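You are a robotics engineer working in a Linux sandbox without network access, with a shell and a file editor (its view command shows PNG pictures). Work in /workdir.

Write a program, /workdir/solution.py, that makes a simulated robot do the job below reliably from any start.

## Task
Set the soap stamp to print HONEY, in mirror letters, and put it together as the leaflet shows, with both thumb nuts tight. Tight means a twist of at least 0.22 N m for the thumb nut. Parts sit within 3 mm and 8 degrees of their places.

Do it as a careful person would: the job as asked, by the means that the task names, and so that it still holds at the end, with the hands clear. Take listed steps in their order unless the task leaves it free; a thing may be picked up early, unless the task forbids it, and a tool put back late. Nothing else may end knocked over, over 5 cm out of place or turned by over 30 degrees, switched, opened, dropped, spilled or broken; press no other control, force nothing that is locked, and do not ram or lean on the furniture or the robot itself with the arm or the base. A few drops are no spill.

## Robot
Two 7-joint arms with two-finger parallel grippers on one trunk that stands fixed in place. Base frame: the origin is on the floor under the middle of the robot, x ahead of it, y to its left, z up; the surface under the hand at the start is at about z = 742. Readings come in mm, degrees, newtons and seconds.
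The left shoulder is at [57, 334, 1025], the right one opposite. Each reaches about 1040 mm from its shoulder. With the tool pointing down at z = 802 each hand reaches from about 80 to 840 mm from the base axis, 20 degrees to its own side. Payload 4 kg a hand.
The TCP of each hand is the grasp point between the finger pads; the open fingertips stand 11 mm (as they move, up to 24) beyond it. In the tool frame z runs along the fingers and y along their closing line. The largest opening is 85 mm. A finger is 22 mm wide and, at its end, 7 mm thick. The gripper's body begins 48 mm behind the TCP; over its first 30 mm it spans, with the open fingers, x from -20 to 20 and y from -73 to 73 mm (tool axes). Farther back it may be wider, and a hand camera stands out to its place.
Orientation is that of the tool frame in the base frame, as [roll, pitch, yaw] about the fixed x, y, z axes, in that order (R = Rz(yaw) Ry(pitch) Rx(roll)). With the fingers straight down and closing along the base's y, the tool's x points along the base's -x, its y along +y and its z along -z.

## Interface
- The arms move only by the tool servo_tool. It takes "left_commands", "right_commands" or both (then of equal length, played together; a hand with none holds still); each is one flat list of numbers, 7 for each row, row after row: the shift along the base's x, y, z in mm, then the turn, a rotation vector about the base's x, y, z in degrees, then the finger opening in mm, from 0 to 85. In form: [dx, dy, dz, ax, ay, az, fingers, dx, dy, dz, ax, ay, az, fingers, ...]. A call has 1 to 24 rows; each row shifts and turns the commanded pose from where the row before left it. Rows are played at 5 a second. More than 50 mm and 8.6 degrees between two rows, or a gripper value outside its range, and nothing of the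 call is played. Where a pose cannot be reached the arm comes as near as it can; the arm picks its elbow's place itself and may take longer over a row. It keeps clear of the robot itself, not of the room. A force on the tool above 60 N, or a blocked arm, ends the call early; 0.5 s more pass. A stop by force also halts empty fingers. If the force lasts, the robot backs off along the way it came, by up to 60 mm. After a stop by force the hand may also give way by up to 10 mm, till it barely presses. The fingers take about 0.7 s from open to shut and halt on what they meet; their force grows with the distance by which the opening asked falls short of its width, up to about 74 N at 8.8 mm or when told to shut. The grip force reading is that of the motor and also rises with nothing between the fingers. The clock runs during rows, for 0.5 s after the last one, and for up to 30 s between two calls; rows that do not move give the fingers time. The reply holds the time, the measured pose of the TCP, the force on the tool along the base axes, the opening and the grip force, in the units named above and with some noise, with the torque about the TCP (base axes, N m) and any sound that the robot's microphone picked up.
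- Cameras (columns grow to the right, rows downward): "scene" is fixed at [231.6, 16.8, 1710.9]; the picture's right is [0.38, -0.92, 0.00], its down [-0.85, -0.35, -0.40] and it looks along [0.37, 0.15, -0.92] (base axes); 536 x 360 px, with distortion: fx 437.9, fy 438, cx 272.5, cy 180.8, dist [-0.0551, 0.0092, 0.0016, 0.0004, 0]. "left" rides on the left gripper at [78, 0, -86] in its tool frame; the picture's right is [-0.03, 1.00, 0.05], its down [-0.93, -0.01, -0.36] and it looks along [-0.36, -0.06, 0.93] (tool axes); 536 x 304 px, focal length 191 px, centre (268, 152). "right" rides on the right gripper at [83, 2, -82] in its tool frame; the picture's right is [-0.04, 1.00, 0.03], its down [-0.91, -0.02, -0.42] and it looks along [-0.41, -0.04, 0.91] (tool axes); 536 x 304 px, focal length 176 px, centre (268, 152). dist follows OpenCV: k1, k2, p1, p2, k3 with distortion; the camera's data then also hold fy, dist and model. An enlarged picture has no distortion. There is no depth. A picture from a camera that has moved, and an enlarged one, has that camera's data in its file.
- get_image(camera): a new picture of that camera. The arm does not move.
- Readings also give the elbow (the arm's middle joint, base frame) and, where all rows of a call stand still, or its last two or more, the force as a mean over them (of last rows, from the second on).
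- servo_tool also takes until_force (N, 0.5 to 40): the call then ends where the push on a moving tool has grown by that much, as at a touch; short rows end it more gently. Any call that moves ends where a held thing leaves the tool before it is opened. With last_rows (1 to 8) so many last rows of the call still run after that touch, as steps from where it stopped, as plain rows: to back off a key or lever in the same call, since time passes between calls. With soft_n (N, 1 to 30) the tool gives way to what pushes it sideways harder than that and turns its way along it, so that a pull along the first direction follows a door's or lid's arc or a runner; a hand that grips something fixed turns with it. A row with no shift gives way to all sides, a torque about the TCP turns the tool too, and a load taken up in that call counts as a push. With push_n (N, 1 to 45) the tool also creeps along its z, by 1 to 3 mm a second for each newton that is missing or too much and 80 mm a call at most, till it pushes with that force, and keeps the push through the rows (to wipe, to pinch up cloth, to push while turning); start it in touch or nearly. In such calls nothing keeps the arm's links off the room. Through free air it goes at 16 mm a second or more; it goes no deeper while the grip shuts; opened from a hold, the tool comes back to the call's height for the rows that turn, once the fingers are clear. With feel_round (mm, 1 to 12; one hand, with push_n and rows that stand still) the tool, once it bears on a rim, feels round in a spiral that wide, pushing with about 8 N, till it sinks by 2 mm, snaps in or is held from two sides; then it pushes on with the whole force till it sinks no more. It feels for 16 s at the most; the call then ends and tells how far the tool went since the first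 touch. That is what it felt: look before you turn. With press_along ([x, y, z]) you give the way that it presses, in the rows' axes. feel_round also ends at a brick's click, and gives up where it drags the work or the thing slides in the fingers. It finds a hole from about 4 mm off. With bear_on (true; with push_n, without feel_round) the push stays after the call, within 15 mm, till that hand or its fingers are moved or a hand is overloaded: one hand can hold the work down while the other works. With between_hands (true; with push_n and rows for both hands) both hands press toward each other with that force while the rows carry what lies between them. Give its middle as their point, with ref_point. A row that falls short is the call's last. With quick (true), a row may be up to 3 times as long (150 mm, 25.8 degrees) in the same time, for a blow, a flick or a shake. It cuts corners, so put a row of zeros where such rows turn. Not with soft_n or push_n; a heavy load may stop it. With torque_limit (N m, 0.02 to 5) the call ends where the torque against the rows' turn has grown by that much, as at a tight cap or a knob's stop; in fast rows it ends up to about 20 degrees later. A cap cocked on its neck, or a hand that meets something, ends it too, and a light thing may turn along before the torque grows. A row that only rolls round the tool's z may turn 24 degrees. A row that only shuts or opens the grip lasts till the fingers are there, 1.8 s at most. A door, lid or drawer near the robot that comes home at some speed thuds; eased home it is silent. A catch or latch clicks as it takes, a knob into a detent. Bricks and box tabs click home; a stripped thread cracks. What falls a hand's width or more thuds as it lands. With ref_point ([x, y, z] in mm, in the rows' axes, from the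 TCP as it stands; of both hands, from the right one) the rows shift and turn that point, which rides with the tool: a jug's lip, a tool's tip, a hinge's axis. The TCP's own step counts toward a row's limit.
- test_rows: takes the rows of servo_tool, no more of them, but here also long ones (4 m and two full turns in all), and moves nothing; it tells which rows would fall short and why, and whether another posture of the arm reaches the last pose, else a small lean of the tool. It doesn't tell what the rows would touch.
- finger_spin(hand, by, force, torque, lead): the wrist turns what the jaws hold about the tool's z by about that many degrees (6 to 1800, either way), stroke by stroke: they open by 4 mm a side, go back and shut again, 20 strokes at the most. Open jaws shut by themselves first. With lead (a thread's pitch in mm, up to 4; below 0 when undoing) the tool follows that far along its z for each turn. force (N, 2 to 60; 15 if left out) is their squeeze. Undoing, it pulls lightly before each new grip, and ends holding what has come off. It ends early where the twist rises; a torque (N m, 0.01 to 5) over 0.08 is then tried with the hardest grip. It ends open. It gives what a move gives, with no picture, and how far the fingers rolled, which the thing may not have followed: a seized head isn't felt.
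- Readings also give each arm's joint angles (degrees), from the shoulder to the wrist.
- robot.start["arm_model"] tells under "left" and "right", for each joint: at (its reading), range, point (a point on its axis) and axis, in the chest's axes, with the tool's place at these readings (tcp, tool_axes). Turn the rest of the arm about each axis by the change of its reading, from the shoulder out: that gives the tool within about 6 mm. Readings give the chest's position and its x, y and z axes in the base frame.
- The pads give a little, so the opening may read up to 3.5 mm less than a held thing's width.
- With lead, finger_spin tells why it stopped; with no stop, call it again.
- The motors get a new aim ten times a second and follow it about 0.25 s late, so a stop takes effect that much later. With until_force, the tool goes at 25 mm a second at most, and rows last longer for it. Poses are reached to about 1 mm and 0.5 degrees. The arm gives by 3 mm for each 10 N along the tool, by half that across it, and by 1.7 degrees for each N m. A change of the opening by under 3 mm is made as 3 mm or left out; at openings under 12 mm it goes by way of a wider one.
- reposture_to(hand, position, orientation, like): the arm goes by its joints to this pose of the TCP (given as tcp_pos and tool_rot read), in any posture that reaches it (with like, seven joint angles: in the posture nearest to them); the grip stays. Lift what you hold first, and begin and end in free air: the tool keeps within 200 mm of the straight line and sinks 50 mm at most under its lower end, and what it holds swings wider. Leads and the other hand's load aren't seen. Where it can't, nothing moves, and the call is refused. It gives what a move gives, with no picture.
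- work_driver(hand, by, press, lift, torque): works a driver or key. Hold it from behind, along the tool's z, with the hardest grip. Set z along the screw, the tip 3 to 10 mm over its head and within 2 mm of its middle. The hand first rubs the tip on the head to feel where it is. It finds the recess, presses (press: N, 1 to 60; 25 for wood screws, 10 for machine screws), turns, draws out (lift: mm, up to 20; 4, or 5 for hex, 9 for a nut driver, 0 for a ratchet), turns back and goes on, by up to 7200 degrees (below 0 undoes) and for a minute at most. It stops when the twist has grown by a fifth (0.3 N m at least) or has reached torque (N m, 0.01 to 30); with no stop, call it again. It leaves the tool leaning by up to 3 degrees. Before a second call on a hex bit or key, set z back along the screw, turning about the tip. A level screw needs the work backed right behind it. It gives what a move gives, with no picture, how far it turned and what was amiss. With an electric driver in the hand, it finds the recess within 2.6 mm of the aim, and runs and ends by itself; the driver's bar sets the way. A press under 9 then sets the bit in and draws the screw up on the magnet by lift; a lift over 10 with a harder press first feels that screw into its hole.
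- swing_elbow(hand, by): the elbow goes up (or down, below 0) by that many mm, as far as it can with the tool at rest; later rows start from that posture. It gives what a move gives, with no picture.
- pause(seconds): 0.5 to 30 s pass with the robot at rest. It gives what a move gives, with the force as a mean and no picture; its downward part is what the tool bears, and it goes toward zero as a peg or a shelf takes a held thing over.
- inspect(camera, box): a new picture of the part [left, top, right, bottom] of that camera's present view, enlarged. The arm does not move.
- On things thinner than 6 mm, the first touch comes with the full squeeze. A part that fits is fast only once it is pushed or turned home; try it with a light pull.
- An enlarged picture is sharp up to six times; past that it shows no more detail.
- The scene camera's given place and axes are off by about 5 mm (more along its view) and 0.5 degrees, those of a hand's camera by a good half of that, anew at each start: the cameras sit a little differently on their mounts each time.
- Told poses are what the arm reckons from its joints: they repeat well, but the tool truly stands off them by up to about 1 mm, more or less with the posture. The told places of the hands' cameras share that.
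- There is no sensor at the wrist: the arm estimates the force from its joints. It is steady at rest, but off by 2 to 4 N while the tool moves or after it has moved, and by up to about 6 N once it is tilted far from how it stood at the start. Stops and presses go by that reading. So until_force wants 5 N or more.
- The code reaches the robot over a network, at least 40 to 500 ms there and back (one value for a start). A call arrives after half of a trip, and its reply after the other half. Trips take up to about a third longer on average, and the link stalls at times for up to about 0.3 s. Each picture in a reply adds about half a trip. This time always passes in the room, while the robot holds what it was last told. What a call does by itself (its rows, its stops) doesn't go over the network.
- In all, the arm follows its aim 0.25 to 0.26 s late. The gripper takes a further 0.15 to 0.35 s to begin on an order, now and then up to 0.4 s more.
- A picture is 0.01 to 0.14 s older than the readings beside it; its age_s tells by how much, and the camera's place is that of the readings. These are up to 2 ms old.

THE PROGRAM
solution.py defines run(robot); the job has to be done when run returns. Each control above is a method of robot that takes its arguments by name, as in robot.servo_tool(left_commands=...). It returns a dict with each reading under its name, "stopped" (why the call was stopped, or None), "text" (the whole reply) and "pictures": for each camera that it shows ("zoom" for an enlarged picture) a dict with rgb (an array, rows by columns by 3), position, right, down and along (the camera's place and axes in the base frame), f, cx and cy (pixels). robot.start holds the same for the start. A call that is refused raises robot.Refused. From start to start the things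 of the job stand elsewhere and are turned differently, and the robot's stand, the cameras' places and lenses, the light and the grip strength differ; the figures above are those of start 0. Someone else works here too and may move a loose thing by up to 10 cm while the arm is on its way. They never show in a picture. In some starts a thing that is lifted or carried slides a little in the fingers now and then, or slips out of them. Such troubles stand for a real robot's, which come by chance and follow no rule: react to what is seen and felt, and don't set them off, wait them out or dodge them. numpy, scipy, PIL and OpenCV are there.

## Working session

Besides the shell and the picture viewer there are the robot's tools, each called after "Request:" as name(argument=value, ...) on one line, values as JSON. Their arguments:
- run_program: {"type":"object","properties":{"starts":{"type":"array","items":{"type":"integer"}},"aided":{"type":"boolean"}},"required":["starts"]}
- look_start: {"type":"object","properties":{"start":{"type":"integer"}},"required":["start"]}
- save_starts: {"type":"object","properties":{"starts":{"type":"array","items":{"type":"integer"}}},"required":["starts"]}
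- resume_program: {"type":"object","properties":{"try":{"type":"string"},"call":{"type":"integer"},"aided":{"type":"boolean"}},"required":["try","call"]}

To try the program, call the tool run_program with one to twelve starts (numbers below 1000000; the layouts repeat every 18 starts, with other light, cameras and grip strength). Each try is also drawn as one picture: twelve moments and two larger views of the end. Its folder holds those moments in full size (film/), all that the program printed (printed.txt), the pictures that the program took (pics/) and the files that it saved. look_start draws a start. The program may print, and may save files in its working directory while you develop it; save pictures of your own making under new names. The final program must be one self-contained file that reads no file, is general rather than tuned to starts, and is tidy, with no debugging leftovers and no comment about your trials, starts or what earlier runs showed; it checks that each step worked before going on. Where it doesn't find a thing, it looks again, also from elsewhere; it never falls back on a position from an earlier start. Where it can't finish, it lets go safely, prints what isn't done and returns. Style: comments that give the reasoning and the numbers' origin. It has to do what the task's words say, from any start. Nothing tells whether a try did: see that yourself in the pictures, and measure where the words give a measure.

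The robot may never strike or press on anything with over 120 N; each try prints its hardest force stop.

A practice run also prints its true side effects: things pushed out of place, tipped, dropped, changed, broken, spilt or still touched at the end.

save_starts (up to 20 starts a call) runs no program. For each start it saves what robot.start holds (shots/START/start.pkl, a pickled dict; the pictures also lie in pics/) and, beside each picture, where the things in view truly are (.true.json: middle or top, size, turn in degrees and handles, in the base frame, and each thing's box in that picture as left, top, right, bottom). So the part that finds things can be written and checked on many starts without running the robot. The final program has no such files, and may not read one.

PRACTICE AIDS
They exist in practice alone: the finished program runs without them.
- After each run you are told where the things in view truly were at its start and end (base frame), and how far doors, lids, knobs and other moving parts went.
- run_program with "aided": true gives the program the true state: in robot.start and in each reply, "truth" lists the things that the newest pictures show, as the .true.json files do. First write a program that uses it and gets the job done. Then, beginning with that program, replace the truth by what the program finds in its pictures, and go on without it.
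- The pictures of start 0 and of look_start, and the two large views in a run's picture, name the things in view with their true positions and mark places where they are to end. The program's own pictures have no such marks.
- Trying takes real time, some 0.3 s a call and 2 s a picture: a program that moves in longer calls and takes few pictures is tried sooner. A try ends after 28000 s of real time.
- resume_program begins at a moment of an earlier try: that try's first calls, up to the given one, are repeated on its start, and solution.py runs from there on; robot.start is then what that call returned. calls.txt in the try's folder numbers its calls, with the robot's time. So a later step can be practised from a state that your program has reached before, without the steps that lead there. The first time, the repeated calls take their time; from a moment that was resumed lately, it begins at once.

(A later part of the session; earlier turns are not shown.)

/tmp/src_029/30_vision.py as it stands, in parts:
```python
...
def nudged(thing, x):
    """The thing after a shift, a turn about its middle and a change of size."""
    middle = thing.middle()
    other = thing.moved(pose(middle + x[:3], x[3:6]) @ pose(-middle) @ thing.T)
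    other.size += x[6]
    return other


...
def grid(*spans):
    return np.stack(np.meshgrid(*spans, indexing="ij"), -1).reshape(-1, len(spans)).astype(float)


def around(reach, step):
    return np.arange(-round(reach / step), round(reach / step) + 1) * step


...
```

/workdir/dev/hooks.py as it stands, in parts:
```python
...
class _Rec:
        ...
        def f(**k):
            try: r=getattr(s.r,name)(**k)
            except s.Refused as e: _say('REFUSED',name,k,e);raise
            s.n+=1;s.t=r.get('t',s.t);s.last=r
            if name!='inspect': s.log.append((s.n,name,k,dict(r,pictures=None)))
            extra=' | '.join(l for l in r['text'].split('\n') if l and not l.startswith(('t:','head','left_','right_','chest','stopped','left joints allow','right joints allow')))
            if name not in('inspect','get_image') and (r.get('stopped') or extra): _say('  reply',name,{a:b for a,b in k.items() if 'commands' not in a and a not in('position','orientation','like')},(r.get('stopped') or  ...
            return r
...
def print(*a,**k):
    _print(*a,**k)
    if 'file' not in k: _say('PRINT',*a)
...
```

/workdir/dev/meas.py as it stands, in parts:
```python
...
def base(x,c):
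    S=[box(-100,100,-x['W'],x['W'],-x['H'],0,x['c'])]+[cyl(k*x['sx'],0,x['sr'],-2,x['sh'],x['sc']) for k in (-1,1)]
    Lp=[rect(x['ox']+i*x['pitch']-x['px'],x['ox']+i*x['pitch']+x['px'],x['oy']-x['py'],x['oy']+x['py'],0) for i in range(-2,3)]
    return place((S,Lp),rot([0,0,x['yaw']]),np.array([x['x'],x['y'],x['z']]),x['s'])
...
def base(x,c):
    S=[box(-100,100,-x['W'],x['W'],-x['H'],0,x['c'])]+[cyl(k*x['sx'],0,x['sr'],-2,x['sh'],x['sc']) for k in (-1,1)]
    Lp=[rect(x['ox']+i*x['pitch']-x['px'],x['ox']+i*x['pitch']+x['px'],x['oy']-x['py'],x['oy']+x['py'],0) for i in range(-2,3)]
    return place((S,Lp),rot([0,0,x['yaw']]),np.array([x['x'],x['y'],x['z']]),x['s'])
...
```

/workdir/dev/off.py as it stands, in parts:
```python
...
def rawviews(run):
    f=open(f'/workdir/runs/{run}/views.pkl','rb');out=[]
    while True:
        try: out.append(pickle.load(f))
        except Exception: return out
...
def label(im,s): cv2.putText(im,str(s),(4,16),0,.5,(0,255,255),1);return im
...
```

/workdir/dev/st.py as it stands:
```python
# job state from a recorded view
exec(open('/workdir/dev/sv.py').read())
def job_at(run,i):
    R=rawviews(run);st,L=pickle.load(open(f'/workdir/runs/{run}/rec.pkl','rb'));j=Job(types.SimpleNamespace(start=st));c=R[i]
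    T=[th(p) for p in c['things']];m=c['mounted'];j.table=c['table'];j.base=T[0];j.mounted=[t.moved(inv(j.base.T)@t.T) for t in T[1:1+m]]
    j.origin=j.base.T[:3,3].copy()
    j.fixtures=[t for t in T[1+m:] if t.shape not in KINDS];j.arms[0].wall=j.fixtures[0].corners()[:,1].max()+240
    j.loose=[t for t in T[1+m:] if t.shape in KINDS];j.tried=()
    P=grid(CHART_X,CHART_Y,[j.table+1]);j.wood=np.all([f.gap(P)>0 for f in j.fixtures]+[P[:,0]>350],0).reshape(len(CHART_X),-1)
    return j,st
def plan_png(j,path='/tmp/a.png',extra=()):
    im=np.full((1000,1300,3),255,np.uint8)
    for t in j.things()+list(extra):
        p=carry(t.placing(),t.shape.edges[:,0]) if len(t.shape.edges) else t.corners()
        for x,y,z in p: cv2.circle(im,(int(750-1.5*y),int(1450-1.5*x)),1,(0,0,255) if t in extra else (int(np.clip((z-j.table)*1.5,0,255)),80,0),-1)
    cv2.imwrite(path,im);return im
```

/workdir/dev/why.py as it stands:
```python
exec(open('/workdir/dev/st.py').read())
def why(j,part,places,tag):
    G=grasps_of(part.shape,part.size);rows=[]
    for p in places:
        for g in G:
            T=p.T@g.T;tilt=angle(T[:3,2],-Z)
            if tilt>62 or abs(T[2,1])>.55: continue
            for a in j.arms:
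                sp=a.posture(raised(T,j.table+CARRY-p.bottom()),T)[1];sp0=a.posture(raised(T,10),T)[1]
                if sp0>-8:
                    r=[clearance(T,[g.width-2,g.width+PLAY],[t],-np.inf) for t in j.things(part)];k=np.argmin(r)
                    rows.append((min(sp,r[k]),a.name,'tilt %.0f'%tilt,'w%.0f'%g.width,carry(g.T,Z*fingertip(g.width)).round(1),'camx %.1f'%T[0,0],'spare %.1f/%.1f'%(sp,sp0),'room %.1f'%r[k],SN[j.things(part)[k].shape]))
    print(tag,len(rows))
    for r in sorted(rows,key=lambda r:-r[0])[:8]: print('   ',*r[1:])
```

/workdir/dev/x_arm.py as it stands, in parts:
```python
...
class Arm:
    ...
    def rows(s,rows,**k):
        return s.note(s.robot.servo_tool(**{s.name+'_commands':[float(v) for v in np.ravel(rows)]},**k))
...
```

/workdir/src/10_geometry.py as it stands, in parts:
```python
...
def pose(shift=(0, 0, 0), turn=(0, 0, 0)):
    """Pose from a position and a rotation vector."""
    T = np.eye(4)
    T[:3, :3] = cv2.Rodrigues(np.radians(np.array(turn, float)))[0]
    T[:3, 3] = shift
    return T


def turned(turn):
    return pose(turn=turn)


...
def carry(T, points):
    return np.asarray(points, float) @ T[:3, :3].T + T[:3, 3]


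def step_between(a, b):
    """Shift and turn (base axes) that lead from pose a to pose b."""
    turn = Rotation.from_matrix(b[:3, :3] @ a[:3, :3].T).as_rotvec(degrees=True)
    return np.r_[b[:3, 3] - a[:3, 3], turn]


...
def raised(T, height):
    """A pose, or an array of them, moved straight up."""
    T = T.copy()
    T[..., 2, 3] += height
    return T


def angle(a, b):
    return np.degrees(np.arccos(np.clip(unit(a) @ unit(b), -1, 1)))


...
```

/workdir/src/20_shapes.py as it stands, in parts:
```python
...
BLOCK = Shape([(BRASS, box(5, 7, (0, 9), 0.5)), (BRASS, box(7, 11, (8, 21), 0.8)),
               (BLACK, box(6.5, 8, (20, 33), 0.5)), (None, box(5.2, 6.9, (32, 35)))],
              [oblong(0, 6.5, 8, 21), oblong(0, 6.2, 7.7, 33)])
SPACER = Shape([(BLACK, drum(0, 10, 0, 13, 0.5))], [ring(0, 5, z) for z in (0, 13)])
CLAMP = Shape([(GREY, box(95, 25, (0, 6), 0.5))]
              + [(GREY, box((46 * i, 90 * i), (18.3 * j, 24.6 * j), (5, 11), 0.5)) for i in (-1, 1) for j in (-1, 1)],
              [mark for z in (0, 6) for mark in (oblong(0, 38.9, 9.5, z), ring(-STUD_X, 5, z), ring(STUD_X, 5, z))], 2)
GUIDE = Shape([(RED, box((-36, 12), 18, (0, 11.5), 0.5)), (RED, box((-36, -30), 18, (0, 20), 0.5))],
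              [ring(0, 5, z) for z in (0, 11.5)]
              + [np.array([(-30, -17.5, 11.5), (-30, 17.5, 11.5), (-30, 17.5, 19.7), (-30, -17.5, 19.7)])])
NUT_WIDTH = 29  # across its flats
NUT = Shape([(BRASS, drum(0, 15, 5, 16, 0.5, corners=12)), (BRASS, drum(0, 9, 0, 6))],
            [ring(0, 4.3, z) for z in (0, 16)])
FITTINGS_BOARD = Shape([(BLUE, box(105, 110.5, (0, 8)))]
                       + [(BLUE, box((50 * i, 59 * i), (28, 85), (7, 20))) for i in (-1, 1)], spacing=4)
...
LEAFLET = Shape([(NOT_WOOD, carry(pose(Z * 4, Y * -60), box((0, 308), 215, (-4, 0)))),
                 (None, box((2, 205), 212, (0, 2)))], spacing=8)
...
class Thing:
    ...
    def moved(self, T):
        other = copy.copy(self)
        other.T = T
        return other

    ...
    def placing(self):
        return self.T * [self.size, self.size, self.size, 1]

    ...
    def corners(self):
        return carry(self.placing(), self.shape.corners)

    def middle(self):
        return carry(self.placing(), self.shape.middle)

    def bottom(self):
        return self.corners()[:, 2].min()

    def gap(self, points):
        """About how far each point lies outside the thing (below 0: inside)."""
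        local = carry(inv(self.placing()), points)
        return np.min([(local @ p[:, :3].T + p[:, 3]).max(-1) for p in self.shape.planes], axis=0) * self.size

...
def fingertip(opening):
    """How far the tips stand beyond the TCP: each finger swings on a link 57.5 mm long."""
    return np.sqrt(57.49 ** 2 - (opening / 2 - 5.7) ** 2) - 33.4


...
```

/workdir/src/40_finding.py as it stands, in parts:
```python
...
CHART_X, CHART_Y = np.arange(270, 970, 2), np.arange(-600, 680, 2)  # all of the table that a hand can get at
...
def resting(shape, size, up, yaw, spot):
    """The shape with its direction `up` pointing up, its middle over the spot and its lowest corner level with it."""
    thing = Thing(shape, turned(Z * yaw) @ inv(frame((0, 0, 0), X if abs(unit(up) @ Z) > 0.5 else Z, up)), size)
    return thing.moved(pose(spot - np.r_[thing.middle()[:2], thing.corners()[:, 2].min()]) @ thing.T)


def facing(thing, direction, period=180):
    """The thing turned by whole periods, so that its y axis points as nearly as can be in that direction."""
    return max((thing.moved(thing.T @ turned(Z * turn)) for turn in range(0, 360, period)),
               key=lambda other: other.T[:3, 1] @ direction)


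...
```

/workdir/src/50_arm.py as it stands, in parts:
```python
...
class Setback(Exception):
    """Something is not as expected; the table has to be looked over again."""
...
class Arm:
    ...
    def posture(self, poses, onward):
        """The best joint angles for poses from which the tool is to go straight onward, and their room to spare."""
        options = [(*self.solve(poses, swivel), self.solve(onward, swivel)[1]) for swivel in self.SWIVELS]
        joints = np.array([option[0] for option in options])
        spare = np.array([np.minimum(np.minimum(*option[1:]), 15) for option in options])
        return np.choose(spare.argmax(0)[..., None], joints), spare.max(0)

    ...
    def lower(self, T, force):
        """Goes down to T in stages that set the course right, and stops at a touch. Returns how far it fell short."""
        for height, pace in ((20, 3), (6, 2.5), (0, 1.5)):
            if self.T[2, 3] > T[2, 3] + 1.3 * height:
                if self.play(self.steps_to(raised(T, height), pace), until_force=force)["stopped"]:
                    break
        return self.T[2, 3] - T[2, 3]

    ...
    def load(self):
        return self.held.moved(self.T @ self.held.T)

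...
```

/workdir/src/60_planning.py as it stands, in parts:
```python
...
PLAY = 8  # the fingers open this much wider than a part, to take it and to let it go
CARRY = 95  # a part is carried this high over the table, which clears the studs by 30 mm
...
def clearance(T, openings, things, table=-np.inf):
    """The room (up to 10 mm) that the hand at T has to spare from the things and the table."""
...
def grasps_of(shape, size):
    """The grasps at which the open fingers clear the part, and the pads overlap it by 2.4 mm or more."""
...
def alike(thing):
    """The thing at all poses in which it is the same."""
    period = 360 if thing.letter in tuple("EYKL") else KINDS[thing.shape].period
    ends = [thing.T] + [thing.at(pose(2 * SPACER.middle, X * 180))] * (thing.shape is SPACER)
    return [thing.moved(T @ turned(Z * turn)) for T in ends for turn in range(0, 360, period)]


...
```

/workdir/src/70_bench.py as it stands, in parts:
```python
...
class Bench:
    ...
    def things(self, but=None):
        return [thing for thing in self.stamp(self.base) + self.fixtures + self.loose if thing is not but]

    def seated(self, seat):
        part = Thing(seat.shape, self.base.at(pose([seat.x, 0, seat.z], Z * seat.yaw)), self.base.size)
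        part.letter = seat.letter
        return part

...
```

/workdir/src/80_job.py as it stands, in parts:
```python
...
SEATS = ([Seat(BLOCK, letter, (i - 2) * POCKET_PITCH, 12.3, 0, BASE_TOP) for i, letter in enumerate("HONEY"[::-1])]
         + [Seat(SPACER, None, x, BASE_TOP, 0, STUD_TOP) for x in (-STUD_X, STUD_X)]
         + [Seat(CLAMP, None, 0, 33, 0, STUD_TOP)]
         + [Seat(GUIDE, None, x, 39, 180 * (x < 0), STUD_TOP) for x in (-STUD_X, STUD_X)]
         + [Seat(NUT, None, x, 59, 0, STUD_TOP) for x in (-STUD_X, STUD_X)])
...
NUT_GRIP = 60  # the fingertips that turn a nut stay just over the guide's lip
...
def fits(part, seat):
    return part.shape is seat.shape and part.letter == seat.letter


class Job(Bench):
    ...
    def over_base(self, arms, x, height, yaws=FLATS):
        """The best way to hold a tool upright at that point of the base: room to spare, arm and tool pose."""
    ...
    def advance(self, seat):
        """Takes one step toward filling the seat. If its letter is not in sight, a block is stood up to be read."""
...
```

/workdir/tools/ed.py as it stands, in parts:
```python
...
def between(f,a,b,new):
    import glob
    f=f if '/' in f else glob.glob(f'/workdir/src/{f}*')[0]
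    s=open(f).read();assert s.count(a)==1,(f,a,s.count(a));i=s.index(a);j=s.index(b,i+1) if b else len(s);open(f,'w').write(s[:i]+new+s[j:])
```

```bash
cd /workdir && cat src/10_geometry.py && python - <<'E'
exec(open('/workdir/dev/st.py').read())
S={}
for d in sorted(glob.glob('/workdir/runs/0[23]*')):
    run=d.split('/')[-1]
    try: R=rawviews(run)
    except Exception: continue
    i=[i for i,c in enumerate(R) if c['where'][-2:]==['pick','examine']]
    if not i or R[i[0]]['mounted'] or len(R[i[0]]['things'])!=18: continue
    c=R[i[0]];T=[list(p) for p in c['things']]
    if run<'036': T[2][2]/=.94
    S[int(run.split('start')[1])]=(c['table'],T)
print(len(S),sorted(S));pickle.dump(S,open('/workdir/dev/stocks.pkl','wb'))
print([round(S[s][1][2][2],2) for s in S])
E
```

```text
"""Sets the soap stamp to HONEY and puts it together as its leaflet shows.

The hands' cameras look over the table, and models of the things are fitted to
the pictures. Then, in the leaflet's order, each part is looked at closely,
taken, turned upright if need be, set into its seat by touch and looked at once
more. Each nut is run down and tightened until the wrist feels the twist; where
the stamp turns along with it, the other hand holds the stamp still.
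Whenever something is not as expected, the table is looked over again.
"""

import collections
import contextlib
import copy
import functools
import itertools

import cv2
import numpy as np
from numpy.linalg import inv, norm
from scipy import ndimage
from scipy.spatial import ConvexHull, distance
from scipy.spatial.transform import Rotation

# ---------------------------------------------------------------------------
# Poses (4 x 4 matrices; mm and degrees)
# ---------------------------------------------------------------------------

X, Y, Z = np.eye(3)


def pose(shift=(0, 0, 0), turn=(0, 0, 0)):
    """Pose from a position and a rotation vector."""
    T = np.eye(4)
    T[:3, :3] = cv2.Rodrigues(np.radians(np.array(turn, float)))[0]
    T[:3, 3] = shift
    return T


def turned(turn):
    return pose(turn=turn)


def frame(origin, x, z):
    """Pose with the given z axis, and its x axis as near to x as can be."""
    T = pose(origin)
    y = unit(np.cross(z, x))
    T[:3, :3] = np.c_[np.cross(y, unit(z)), y, unit(z)]
    return T


def unit(v):
    return v / (norm(v, axis=-1, keepdims=True) + 1e-12)


def carry(T, points):
    return np.asarray(points, float) @ T[:3, :3].T + T[:3, 3]


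def step_between(a, b):
    """Shift and turn (base axes) that lead from pose a to pose b."""
    turn = Rotation.from_matrix(b[:3, :3] @ a[:3, :3].T).as_rotvec(degrees=True)
    return np.r_[b[:3, 3] - a[:3, 3], turn]


def stepped(T, step):
    """Pose T after a shift and a turn about its own origin (base axes)."""
    out = turned(step[3:6]) @ T
    out[:3, 3] = T[:3, 3] + step[:3]
    return out


def raised(T, height):
    """A pose, or an array of them, moved straight up."""
    T = T.copy()
    T[..., 2, 3] += height
    return T


def angle(a, b):
    return np.degrees(np.arccos(np.clip(unit(a) @ unit(b), -1, 1)))


def heading(v):
    return np.degrees(np.arctan2(v[1], v[0]))


def fingers_down(position, yaw):
    """Tool pose; at yaw 0 the hand's camera is on the robot's side."""
    return pose(position, Z * yaw) @ turned(Y * 180)


49 [21, 22, 25, 27, 29, 31, 35, 36, 37, 38, 39, 40, 41, 42, 43, 44, 45, 46, 47, 48, 49, 50, 52, 53, 54, 55, 56, 57, 58, 59, 60, 61, 62, 63, 64, 65, 66, 67, 68, 69, 70, 71, 72, 73, 74, 75, 76, 77, 78]
[np.float64(0.95), np.float64(1.02), np.float64(1.02), np.float64(0.99), np.float64(1.08), np.float64(1.14), np.float64(1.02), np.float64(1.01), np.float64(0.92), np.float64(0.94), np.float64(0.95), np.float64(1.02), np.float64(0.95), np.float64(1.0), np.float64(1.02), np.float64(1.0), np.float64(1.02), np.float64(0.99), np.float64(0.97), np.float64(1.01), np.float64(1.01), np.float64(0.95), np.float64(1.03), np.float64(0.92), np.float64(1.08), np.float64(1.0), np.float64(0.92), np.float64(0.94), np.float64(0.95), np.float64(1.02), np.float64(0.95), np.float64(1.0), np.float64(1.02), np.float64(1.02), np.float64(0.98), np.float64(0.97), np.float64(1.01), np.float64(1.01), np.float64(0.95), np.float64(1.01), np.float64(1.04), np.float64(0.92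), np.float64(0.92), np.float64(1.08), np.float64(0.95), np.float64(0.95), np.float64(1.02), np.float64(0.95), np.float64(1.0)]
```

```bash
cd /workdir && cat > dev/sim.py <<'E'
# planner stress test on perturbed layouts
exec(open('/workdir/dev/why.py').read())
STOCKS=pickle.load(open('/workdir/dev/stocks.pkl','rb'));ST=pickle.load(open('/workdir/runs/039_start75/rec.pkl','rb'))[0]
def cloud(t): return carry(t.placing(),np.r_[t.shape.skin[:,0],t.shape.corners])
def drop(t,j,fix):
    "lower t onto table/boards; None if badly supported"
    t=t.moved(raised(t.T,j.table+.01-t.bottom()))
    for lv in (0,8,8*t.size,16*t.size,20):
        u=t.moved(raised(t.T,lv))
        if all(f.gap(cloud(u)).min()>-.3 for f in fix):
            if lv and lv!=20 and min(f.gap(np.r_[u.middle()[:2],u.bottom()-1]) for f in fix)>0: return None
            if lv==20 and t.shape is not CLAMP: return None
            return u
def free(t,others,m=.3): return all(o.gap(cloud(t)).min()>m and t.gap(cloud(o)).min()>m for o in others if o.gap(t.middle())<t.shape.radius*1.1+m)
def reach(p): return min(norm(p[:2]-[60,y]) for y in(330,-330))
def scenario(seed):
    r=np.random.default_rng(seed)
    while True:
        k=r.choice(sorted(STOCKS));t0,T=STOCKS[k];T=[th(p) for p in T];j=Sim(types.SimpleNamespace(start=ST));j.r=r;j.k=k
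        j.table=r.uniform(732,752);s=r.uniform(.92,1.08);c=T[0].T[:3,3]*(1-Z)
        M=pose([r.uniform(-20,40),r.uniform(-60,60),j.table-t0])@pose(c,Z*r.uniform(-8,8))@pose(-c)
        T=[t.moved(M@t.T) for t in T];s0=T[0].size
        for t in T:
            if t.shape not in(FITTINGS_BOARD,LEAFLET): t.size=s
        for t in T[:4]: t.T[2,3]=j.table
        if max(reach(t.middle()) for t in T[4:])>800 or T[1].middle()[1]>440: continue
        j.fixtures=T[1:4];j.base=None
        for n in range(12):
            b=nudged(T[0],np.r_[r.uniform(-30,30,2),0,0,0,r.uniform(-90,90)*(n<8)+r.uniform(-10,10),0])
            if free(b,T[1:],6) and max(reach(carry(b.placing(),[x,0,0])) for x in(-74,74))<750: j.base=facing(b,X);break
        if not j.base: continue
        j.origin=j.base.T[:3,3].copy();j.start_base=j.base;j.arms[0].wall=j.fixtures[0].corners()[:,1].max()+240
        left=[l for l in 'HONEYKL' if l not in [t.letter for t in T[4:]]];ok=True
        for t in sorted(T[4:],key=lambda t:-t.shape.radius-50*(t.letter in('K','L'))):
            t.true=t.letter or (left.pop() if t.shape is BLOCK else None)
            if t.shape is BLOCK and j.fixtures[0].gap(t.T[:3,3]+3*Z)<0 and t.T[2,2]>.99:
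                t.T[2,3]=j.table+8*s;t.letter=t.true;j.loose.append(t);continue
            tumble=t.shape in(BLOCK,SPACER,NUT) and r.random()<.25
            for n in range(60):
                if t.shape is CLAMP: u=nudged(t,np.r_[r.normal(0,1+n/10,2),0,0,0,r.normal(0,3),0])
                else:
                    up={BLOCK:[X,Y,Z,X],SPACER:[Z,X],NUT:[Z,-Z,X+.268*Y]}[t.shape] if tumble else [Z];up=up[r.integers(len(up))]
                    u=t.moved(resting(t.shape,s,up,r.uniform(0,360),t.middle()+np.r_[r.normal(0,18 if tumble else 2+n/4,2),0]).T)
                u=drop(u,j,j.fixtures[:2])
                if u and free(u,[j.base,j.fixtures[2]]+j.loose,.3 if tumble else 4 if t.shape is not CLAMP else 0) and reach(u.middle())<810: break
            else: ok=False;break
            u.letter=u.true if u.T[2,2]>.9 or r.random()<.3 else None;j.loose.append(u)
        if not ok: continue
        P=grid(CHART_X,CHART_Y,[j.table+1]);j.wood=np.all([f.gap(P)>0 for f in j.fixtures]+[P[:,0]>335,P[:,0]<800],0).reshape(len(CHART_X),-1)
        return j
class Sim(Job):
    def note(s,x): s.trace=getattr(s,'trace','')+x+' '
    def choose(s,seat,parts):
        p,t=Job.choose(s,seat,parts)
        s.note('%s%s%s%s'%(p.letter or SN[p.shape][:2].lower(),'' if fits(p,seat) else '!','' if t.final else '>','(%.1f)'%t.grasp.cost if t.grasp.cost>1.1 else '')+(':%d'%round(angle((t.target.T@t.grasp.T)[:3,2],-Z)) if t.final and fits(p,seat) and angle((t.target.T@t.grasp.T)[:3,2],-Z)>20 else ''))
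        return p,t
    def pick(s,arm,part,grasp): s.loose.remove(part);s.lifts+=1;s.cur=part;return True
    def place(s,target,sd):
        p=s.cur.moved(nudged(target,np.r_[s.r.normal(0,sd,2),0,0,0,s.r.normal(0,.5),0]).T);p.score=.6
        if p.T[2,2]>.9: p.letter=p.true
        s.loose.append(p)
    def put_down(s,arm,target): s.place(target,.7)
    def insert(s,arm,target,seat): s.place(target,.4)
    def drag(s,arm,T,width,motion):
        room=clearance(T,[width+22],s.fixtures+s.loose);sp=arm.posture(raised(T,55),T)[1]
        s.base=s.base.moved(motion@s.base.T);d=step_between(s.start_base.T,s.base.T);s.note('DRAG%.0f/%.0f'%(norm(d[:3]),d[5]))
        if room<0 or sp<-9: raise Setback('drag room %.1f spare %.1f'%(room,sp))
    def tighten(s,nut,seat):
        sp,arm,T=s.over_base(s.arms,seat.x,NUT_GRIP);T=raised(T,23)
        if arm.posture(raised(T,55),T)[1]<-9: raise Setback('nut out of reach')
        if min(clearance(T@turned(Z*y),[37],s.fixtures) for y in range(0,360,30))<0: raise Setback('camera sweeps the leaflet')
def play(seed,stop=None):
    j=scenario(seed);err=''
    try:
        while len(j.mounted)<(stop or 12):
            if j.lifts>40: raise Setback('endless')
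            j.advance(SEATS[len(j.mounted)])
    except Setback as e: err='FAIL '+str(e)
    return j,err
if len(sys.argv)>2:
    for seed in (range(*map(int,sys.argv[2:])) if sys.argv[1]=='range' else map(int,sys.argv[2:])):
        t0=time.time();j,err=play(seed);print(seed,'L%d'%(j.k%18),'s%.2f'%j.base.size,'%.0fs'%(time.time()-t0),j.lifts,getattr(j,'trace',''),err,flush=True)
E
export OMP_NUM_THREADS=1 OPENBLAS_NUM_THREADS=1; (timeout 550 python dev/sim.py range 0 400 2 > /tmp/s0.txt 2>&1 &  timeout 550 python dev/sim.py range 1 400 2 > /tmp/s1.txt 2>&1; wait); cat /tmp/s0.txt /tmp/s1.txt | wc -l; head -20 /tmp/s0.txt; grep -h FAIL /tmp/s0.txt /tmp/s1.txt
```

```text
111
0 L7 s1.04 26s 12 Y E N O H sp:60 sp:60 cl gu gu nu nu  
2 L17 s1.05 7s 12 Y E N O H sp sp cl gu gu nu nu  
4 L11 s1.08 14s 12 Y E N O H sp:60 sp cl gu gu nu nu  
6 L14 s0.98 6s 12 Y E N O H sp sp cl gu gu nu nu  
8 L11 s0.97 7s 13 Y E N O H sp sp cl gu gu> gu nu nu  
10 L14 s1.05 6s 14 Y E N bl! O H sp sp cl gu gu> gu nu nu  
12 L6 s0.95 9s 14 Y E(1.2):45 N O:45 bl! H sp sp cl gu> gu gu nu nu  
14 L3 s0.97 4s 4 Y E N bl!  FAIL no hand can take the letter block O to its place
16 L2 s0.94 6s 12 Y E N O H sp sp cl gu gu nu nu  
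18 L7 s1.07 5s 12 Y E N O H sp sp cl gu gu nu nu  
20 L6 s1.07 5s 12 Y E N O H sp sp cl gu gu nu nu  
22 L13 s0.93 7s 12 Y:30 E N O:30 H sp sp cl gu gu nu nu  
24 L11 s1.01 10s 13 Y>(2.0) Y:30 E N O H sp sp cl gu gu nu nu  
26 L0 s0.93 8s 14 Y E N O bl!> bl! H sp sp cl gu gu nu nu  
28 L8 s1.04 9s 17 bl!> bl! Y E bl!> bl! N O H sp sp cl gu gu nu nu> nu  
30 L13 s0.93 9s 15 Y> Y E N O:30 bl!> bl! H sp sp cl gu gu nu nu  
32 L8 s0.99 4s 6 N! bl!>(2.0) bl! Y E N  FAIL no hand can take the letter block O to its place
34 L3 s0.93 16s 18 Y> Y E N bl! O H:45 DRAG14/0 sp sp:60 cl gu> gu> gu gu nu> nu> nu nu  
36 L11 s1.06 6s 13 Y E N O H sp sp cl gu gu nu nu> nu  
38 L5 s1.04 9s 15 Y E N O H DRAG44/0 sp sp cl gu> gu gu nu> nu> nu nu  
14 L3 s0.97 4s 4 Y E N bl!  FAIL no hand can take the letter block O to its place
32 L8 s0.99 4s 6 N! bl!>(2.0) bl! Y E N  FAIL no hand can take the letter block O to its place
44 L8 s0.98 5s 2 bl! N!  FAIL no hand can take the letter block Y to its place
66 L3 s0.96 14s 9 Y> Y E N O H> H DRAG44/0 sp:60 sp  FAIL no hand can take the window clamp to its place
108 L3 s0.94 3s 3 Y E bl!  FAIL no hand can take the letter block N to its place
45 L3 s1.04 7s 8 Y E N O H DRAG44/0 sp sp gu!  FAIL no hand can take the window clamp to its place
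53 L3 s1.03 12s 17 Y> Y E N O H> H DRAG40/0 sp:30 sp cl:30 gu> gu> gu gu nu> nu> nu  FAIL no hand can take the thumb nut to its place
85 L10 s0.99 9s 14 bl!> bl! Y E N O H DRAG30/0 sp sp cl:30 gu> gu gu nu  FAIL no hand can take the thumb nut to its place
```

```bash
cd /workdir && cat > dev/simwhy.py <<'E'
import sys;seeds=list(map(int,sys.argv[1:]));sys.argv=sys.argv[:1]
exec(open('/workdir/dev/sim.py').read())
def why(j,part,places,tag):
    G=grasps_of(part.shape,part.size);rows=[]
    for p in places:
        for g in G:
            T=p.T@g.T;tilt=angle(T[:3,2],-Z)
            if tilt>62 or abs(T[2,1])>.55 or (tag=='goal' and part.shape is NUT and tilt>2): continue
            sp,a=max((float(a.posture(raised(T,j.table+CARRY-p.bottom()),T)[1]),a.name) for a in j.arms)
            r=[clearance(T,[g.width-2,g.width+PLAY],[t],-np.inf) for t in j.things(part)]+[clearance(T,[g.width-2],[],j.table)];k=np.argmin(r)
            rows.append((min(sp/3,r[k]),a,'tilt %.0f'%tilt,'w%.0f'%g.width,carry(g.T,Z*fingertip(g.width)).round(1),'spare %.1f'%sp,'room %.1f'%r[k],([SN[t.shape] for t in j.things(part)]+['table'])[k]))
    print('  ',tag,ds(places[0]),'reach %.0f'%reach(places[0].middle()));seen=set()
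    for r in sorted(rows,key=lambda r:-r[0]):
        if (r[3],r[-1]) not in seen and len(seen)<3: print('      ',*r[1:]);seen.add((r[3],r[-1]))
        if r[0]>0: break
ims=[]
for seed in seeds:
    j,err=play(seed);print(seed,j.trace if hasattr(j,'trace') else '',err)
    if not err: continue
    seat=SEATS[len(j.mounted)]
    P=[t for t in j.loose if fits(t,seat)] or [t for t in j.loose if t.shape is seat.shape and not t.letter]
    for p in P: why(j,p,alike(p)[::1 if p.shape not in(SPACER,NUT) else 2],'pick')
    why(j,p,alike(j.seated(seat))[:12:1 if p.shape not in(SPACER,NUT) else 3],'goal')
    ims.append(label(cv2.resize(plan_png(j,extra=P)[50:850],None,fx=.5,fy=.5,interpolation=cv2.INTER_AREA),seed))
if ims:
    while len(ims)%2: ims.append(0*ims[0])
    cv2.imwrite('/tmp/a.png',np.vstack([np.hstack(ims[i:i+2]) for i in range(0,len(ims),2)]))
E
OMP_NUM_THREADS=1 python dev/simwhy.py 14 32 44 66 108 45 53 85
```

```text
14 Y E N bl!  FAIL no hand can take the letter block O to its place
   pick O [449.5  -0.1 760.2] y-59.7 t0.0 s0.60 reach 510
       right tilt 0 w16 [ 0.   0.  21.6] spare 15.0 room 10.0 BASE
   goal O [719.5  -8.4 772.1] y-60.4 t0.0 s0.00 reach 734
       left tilt 15 w16 [ 4.8  0.  26.5] spare 15.0 room -0.1 BLOCK
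       left tilt 15 w21 [-0.8  0.  18.4] spare 15.0 room -2.1 BLOCK
       left tilt 60 w21 [-2.5  0.  14.1] spare 15.0 room -3.8 BASE
32 N! bl!>(2.0) bl! Y E N  FAIL no hand can take the letter block O to its place
   pick block [776.8 388.  746.5] y36.8 t90.0 s0.70 reach 719
       left tilt 30 w35 [-0.5  0.9 17.4] spare 15.0 room -1.4 TYPE_BOARD
       left tilt 15 w14 [ 0.   1.  15.6] spare 15.0 room -2.0 TYPE_BOARD
       right tilt 60 w14 [ 0.   0.5 16.7] spare -13.8 room -6.0 LEAFLET
   goal O [662.7  91.4 765.1] y-46.2 t0.0 s0.00 reach 648
       left tilt 7 w16 [ 4.5  0.  25.2] spare 9.0 room 2.6 BLOCK
44 bl! N!  FAIL no hand can take the letter block Y to its place
   pick block [770.9 316.2 744.1] y0.0 t90.0 s0.66 reach 711
       left tilt 0 w34 [ 1.   0.  17.2] spare 4.0 room -0.0 TYPE_BOARD
       left tilt 0 w22 [ 3.   0.  15.8] spare 4.0 room -0.9 TYPE_BOARD
       left tilt 45 w22 [ 2.1  0.  13.7] spare -13.7 room -4.3 BLOCK
   goal Y [664.8 102.4 766.5] y-171.1 t0.0 s0.00 reach 646
       left tilt 0 w16 [ 0.   0.  21.9] spare 15.0 room 10.0 BASE
66 Y> Y E N O H> H DRAG44/0 sp:60 sp  FAIL no hand can take the window clamp to its place
   pick clamp [ 798.  -253.9  764.3] y-79.8 t0.0 s0.48 reach 742
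       right tilt 30 w48 [60.7  0.  -2.1] spare -13.7 room -2.9 FITTINGS_BOARD
       right tilt 30 w48 [28.6  0.   3.5] spare -13.7 room 10.0 BASE
   goal clamp [652.1 -45.9 776.1] y-129.5 t0.0 s0.00 reach 657
       right tilt 7 w48 [-58.5   0.   -2.8] spare 15.0 room 8.2 BASE
108 Y E bl!  FAIL no hand can take the letter block N to its place
   pick block [694.3  88.2 751.2] y0.0 t90.0 s0.80 reach 679
       right tilt 30 w21 [ 2.4  0.  16.4] spare 15.0 room -0.5 TYPE_BOARD
       right tilt 45 w21 [ 2.  0. 17.] spare 15.0 room -1.5 BASE
       left tilt 0 w33 [ 0.9  0.  16.4] spare 15.0 room -4.4 TYPE_BOARD
   goal N [664.3 -17.4 772.6] y-16.3 t0.0 s0.00 reach 680
       right tilt 0 w15 [ 4.7  0.  20.8] spare 15.0 room 1.6 BLOCK
45 Y E N O H DRAG44/0 sp sp gu!  FAIL no hand can take the window clamp to its place
   pick clamp [ 779.  -240.5  768.3] y-78.9 t0.0 s0.48 reach 725
       right tilt 30 w52 [-62.2   0.    3.8] spare -3.0 room 0.4 FITTINGS_BOARD
       right tilt 30 w52 [30.9  0.   3.8] spare -10.2 room 10.0 BASE
   goal clamp [669.3 -18.2 782.7] y-135.9 t0.0 s0.00 reach 684
       right tilt 15 w52 [-64.1   0.   -2.9] spare 15.0 room 8.1 BASE
53 Y> Y E N O H> H DRAG40/0 sp:30 sp cl:30 gu> gu> gu gu nu> nu> nu  FAIL no hand can take the thumb nut to its place
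   pick nut [411.7 -72.1 756.6] y89.7 t0.0 s0.60 reach 436
       right tilt 45 w30 [-1.8 -0.5 12.6] spare 15.0 room 5.6 table
   goal nut [723.1 -21.5 817.4] y-89.6 t0.0 s0.00 reach 731
       right tilt 0 w30 [0.  0.  8.2] spare -13.7 room 10.0 BASE
       right tilt 0 w30 [0.  0.  8.2] spare -13.7 room 9.8 GUIDE
85 bl!> bl! Y E N O H DRAG30/0 sp sp cl:30 gu> gu gu nu  FAIL no hand can take the thumb nut to its place
   pick nut [ 609.5 -257.5  757.4] y-26.3 t0.0 s0.62 reach 554
       left tilt 45 w29 [-1.7 -0.5 12.2] spare 15.0 room 6.1 FITTINGS_BOARD
   goal nut [740.7  96.4 808. ] y-36.6 t0.0 s0.00 reach 720
       left tilt 0 w29 [0. 0. 8.] spare -13.7 room 10.0 BASE
       left tilt 0 w29 [0. 0. 8.] spare -13.7 room 8.6 GUIDE
```

View /tmp/a.png

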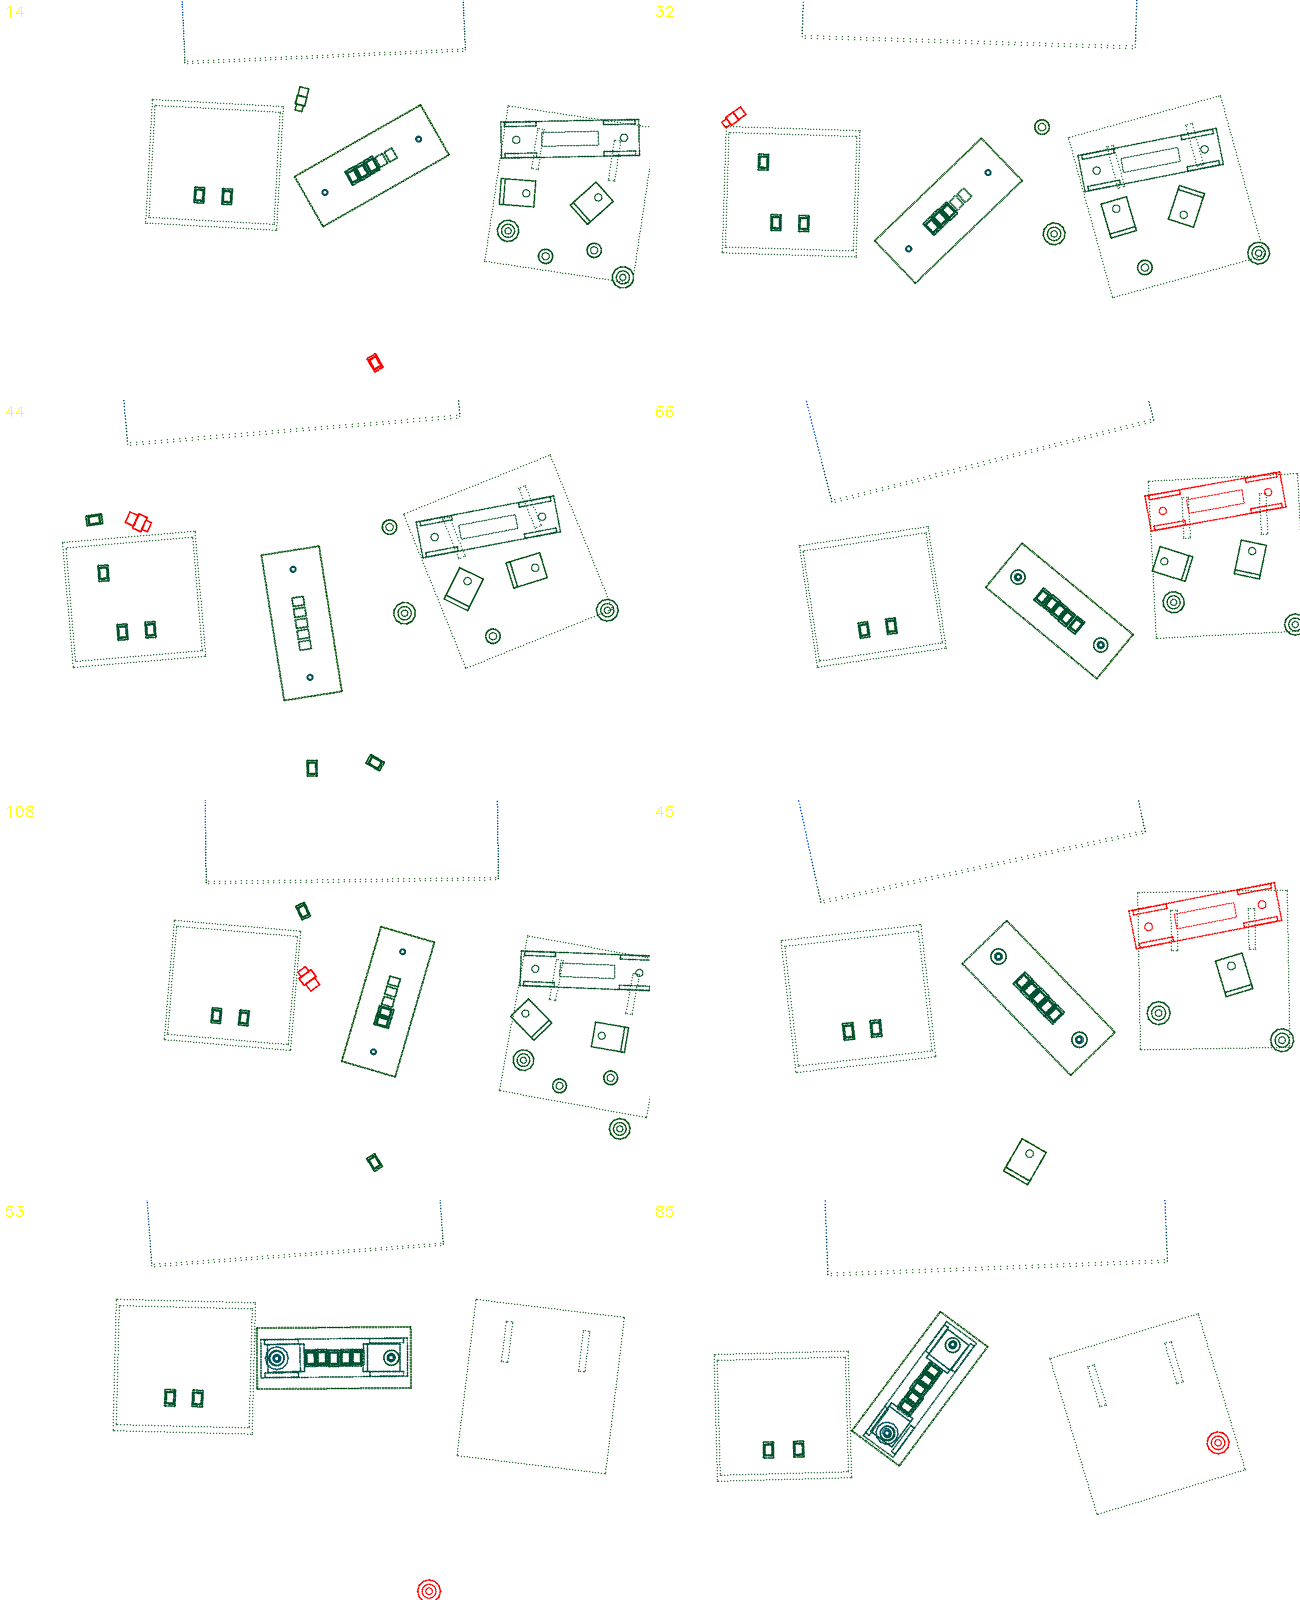

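```bash
cd /workdir && cp -r src /tmp/src_039 && python - <<'E'
import sys;sys.path.insert(0,'/workdir/tools');from ed import *
between('60','# across: the closing line;','Grasp = collections','''# across: the closing line; spot: what the fingers aim at; depths: how far their tips go past it, best first;
# tilts: about the closing line; offsets: of the fingers along their width; cost: how poor a hold it is;
# rolls: tilts of the closing line itself. Holds that cost 3 are for tight corners and for the limit of the reach.
Hold = collections.namedtuple("Hold", "across width spot depths tilts offsets cost rolls", defaults=[(0,)])
ANY_TILT, SLIGHT_TILT = range(-180, 180, 15), (0, -7, 7, -15, 15, -30, 30)
HOLDS = {
    # A finger is wider than a block: set 4.7 mm aside, it stays 2 mm clear of the next block in the row.
    BLOCK: [Hold(Y, 16, (0, 0, 27), (4.8, 3, 1), SLIGHT_TILT, (0, -4.7, 4.7), 0),
            Hold(Y, 16, (0, 0, 27), (4.8, 3), SLIGHT_TILT, (-7, 7), 1),
            Hold(Y, 22, (0, 0, 16), (3, -1, -3), ANY_TILT, (0,), 0),
            Hold(X, 14, (0, 0, 16), (3, -1), ANY_TILT, (0,), 0.3),
            Hold(Z, 35, (0, 0, 17.5), (3, -1), ANY_TILT[::2], (0, -7, 7), 2),
            Hold(Y, 16, (0, 0, 33.5), (3,), range(-120, 121, 30), (0,), 3),
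            Hold(Y, 14, (0, 0, -4.5), (3,), range(60, 301, 30), (0,), 3),
            Hold(Y, 22, (0, 0, 14.5), (3, -2), ANY_TILT[::2], (-9, 9), 3),
            Hold(X, 14, (0, 0, 14.5), (-1, -6), ANY_TILT[::2], (0, -9, 9), 3)],
    SPACER: [Hold(Y, 20, (0, 0, 6.5), (3.5, 1, -2.5), ANY_TILT, (0, -5, 5), 0),
             Hold(Z, 13, (0, 0, 6.5), (4, 0), ANY_TILT[::2], (0, -5, 5), 1)],
    CLAMP: [Hold(Y, 50, (x, 0, 3), (6, 1.5, -0.7, -3), SLIGHT_TILT, (0,), abs(x) / 30) for x in around(60, 15)]
    + [Hold(Y, 50, (x, 0, 3), (7,), SLIGHT_TILT, (0,), 3 + abs(x) / 30, (-9, 9)) for x in around(30, 15)],
    GUIDE: [Hold(Y, 36, (-13, 0, 6), (3, 0, -1.5), ANY_TILT, (0,), 0),
            Hold(X, 48, (-12, 0, 6), (3, -1), ANY_TILT, (0,), 1),
            Hold(Z, 11, (-12, 0, 5.5), (3,), ANY_TILT, (0,), 1)],
    NUT: [Hold(Y - 0.268 * X, NUT_WIDTH, (0, 0, 10.5), (2.5, 0, -2.5), ANY_TILT, (0,), 0),
          Hold(Z, 16, (0, 0, 8), (6,), ANY_TILT[::2], (0,), 1)],
}
''')
E
cat tools/ed.py; sed -n 1,45p src/60_planning.py
```

```text
def sub(f,a,b):
    import glob
    f=f if '/' in f else glob.glob(f'/workdir/src/{f}*')[0]
    s=open(f).read();assert s.count(a)==1,(f,a,s.count(a));open(f,'w').write(s.replace(a,b))
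def between(f,a,b,new):
    import glob
    f=f if '/' in f else glob.glob(f'/workdir/src/{f}*')[0]
    s=open(f).read();assert s.count(a)==1,(f,a,s.count(a));i=s.index(a);j=s.index(b,i+1) if b else len(s);open(f,'w').write(s[:i]+new+s[j:])
# ---------------------------------------------------------------------------
# Choosing the hand and the grip, and any stops on the table that are needed
# to stand a part up, to take it another way or to pass it to the other hand
# ---------------------------------------------------------------------------

PLAY = 8  # the fingers open this much wider than a part, to take it and to let it go
CARRY = 95  # a part is carried this high over the table, which clears the studs by 30 mm

# across: the closing line; spot: what the fingers aim at; depths: how far their tips go past it, best first;
# tilts: about the closing line; offsets: of the fingers along their width; cost: how poor a hold it is;
# rolls: tilts of the closing line itself. Holds that cost 3 are for tight corners and for the limit of the reach.
Hold = collections.namedtuple("Hold", "across width spot depths tilts offsets cost rolls", defaults=[(0,)])
ANY_TILT, SLIGHT_TILT = range(-180, 180, 15), (0, -7, 7, -15, 15, -30, 30)
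HOLDS = {
    # A finger is wider than a block: set 4.7 mm aside, it stays 2 mm clear of the next block in the row.
    BLOCK: [Hold(Y, 16, (0, 0, 27), (4.8, 3, 1), SLIGHT_TILT, (0, -4.7, 4.7), 0),
            Hold(Y, 16, (0, 0, 27), (4.8, 3), SLIGHT_TILT, (-7, 7), 1),
            Hold(Y, 22, (0, 0, 16), (3, -1, -3), ANY_TILT, (0,), 0),
            Hold(X, 14, (0, 0, 16), (3, -1), ANY_TILT, (0,), 0.3),
            Hold(Z, 35, (0, 0, 17.5), (3, -1), ANY_TILT[::2], (0, -7, 7), 2),
            Hold(Y, 16, (0, 0, 33.5), (3,), range(-120, 121, 30), (0,), 3),
            Hold(Y, 14, (0, 0, -4.5), (3,), range(60, 301, 30), (0,), 3),
            Hold(Y, 22, (0, 0, 14.5), (3, -2), ANY_TILT[::2], (-9, 9), 3),
            Hold(X, 14, (0, 0, 14.5), (-1, -6), ANY_TILT[::2], (0, -9, 9), 3)],
    SPACER: [Hold(Y, 20, (0, 0, 6.5), (3.5, 1, -2.5), ANY_TILT, (0, -5, 5), 0),
             Hold(Z, 13, (0, 0, 6.5), (4, 0), ANY_TILT[::2], (0, -5, 5), 1)],
    CLAMP: [Hold(Y, 50, (x, 0, 3), (6, 1.5, -0.7, -3), SLIGHT_TILT, (0,), abs(x) / 30) for x in around(60, 15)]
    + [Hold(Y, 50, (x, 0, 3), (7,), SLIGHT_TILT, (0,), 3 + abs(x) / 30, (-9, 9)) for x in around(30, 15)],
    GUIDE: [Hold(Y, 36, (-13, 0, 6), (3, 0, -1.5), ANY_TILT, (0,), 0),
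            Hold(X, 48, (-12, 0, 6), (3, -1), ANY_TILT, (0,), 1),
            Hold(Z, 11, (-12, 0, 5.5), (3,), ANY_TILT, (0,), 1)],
    NUT: [Hold(Y - 0.268 * X, NUT_WIDTH, (0, 0, 10.5), (2.5, 0, -2.5), ANY_TILT, (0,), 0),
          Hold(Z, 16, (0, 0, 8), (6,), ANY_TILT[::2], (0,), 1)],
}
Grasp = collections.namedtuple("Grasp", "T width cost")  # T: the tool's pose in the part's frame
Transfer = collections.namedtuple("Transfer", "arm part grasp target final")


@functools.cache
def hand_points(opening):
    """Points on the hand, in the tool's frame, and the room that each is to keep."""
    parts = [(part, room) for shape, room in ((PAD, 0.4), (KNUCKLE, 1.5)) for part in fingers(shape, pose(), opening)]
    clouds = [(carry(part.T, np.r_[part.shape.skin[:, 0], part.shape.edges[::2, 0]]), room)
              for part, room in parts + [(Thing(PALM, pose()), 4)]]
    return np.vstack([points for points, _ in clouds]), np.concatenate([np.full(len(p), room) for p, room in clouds])
```

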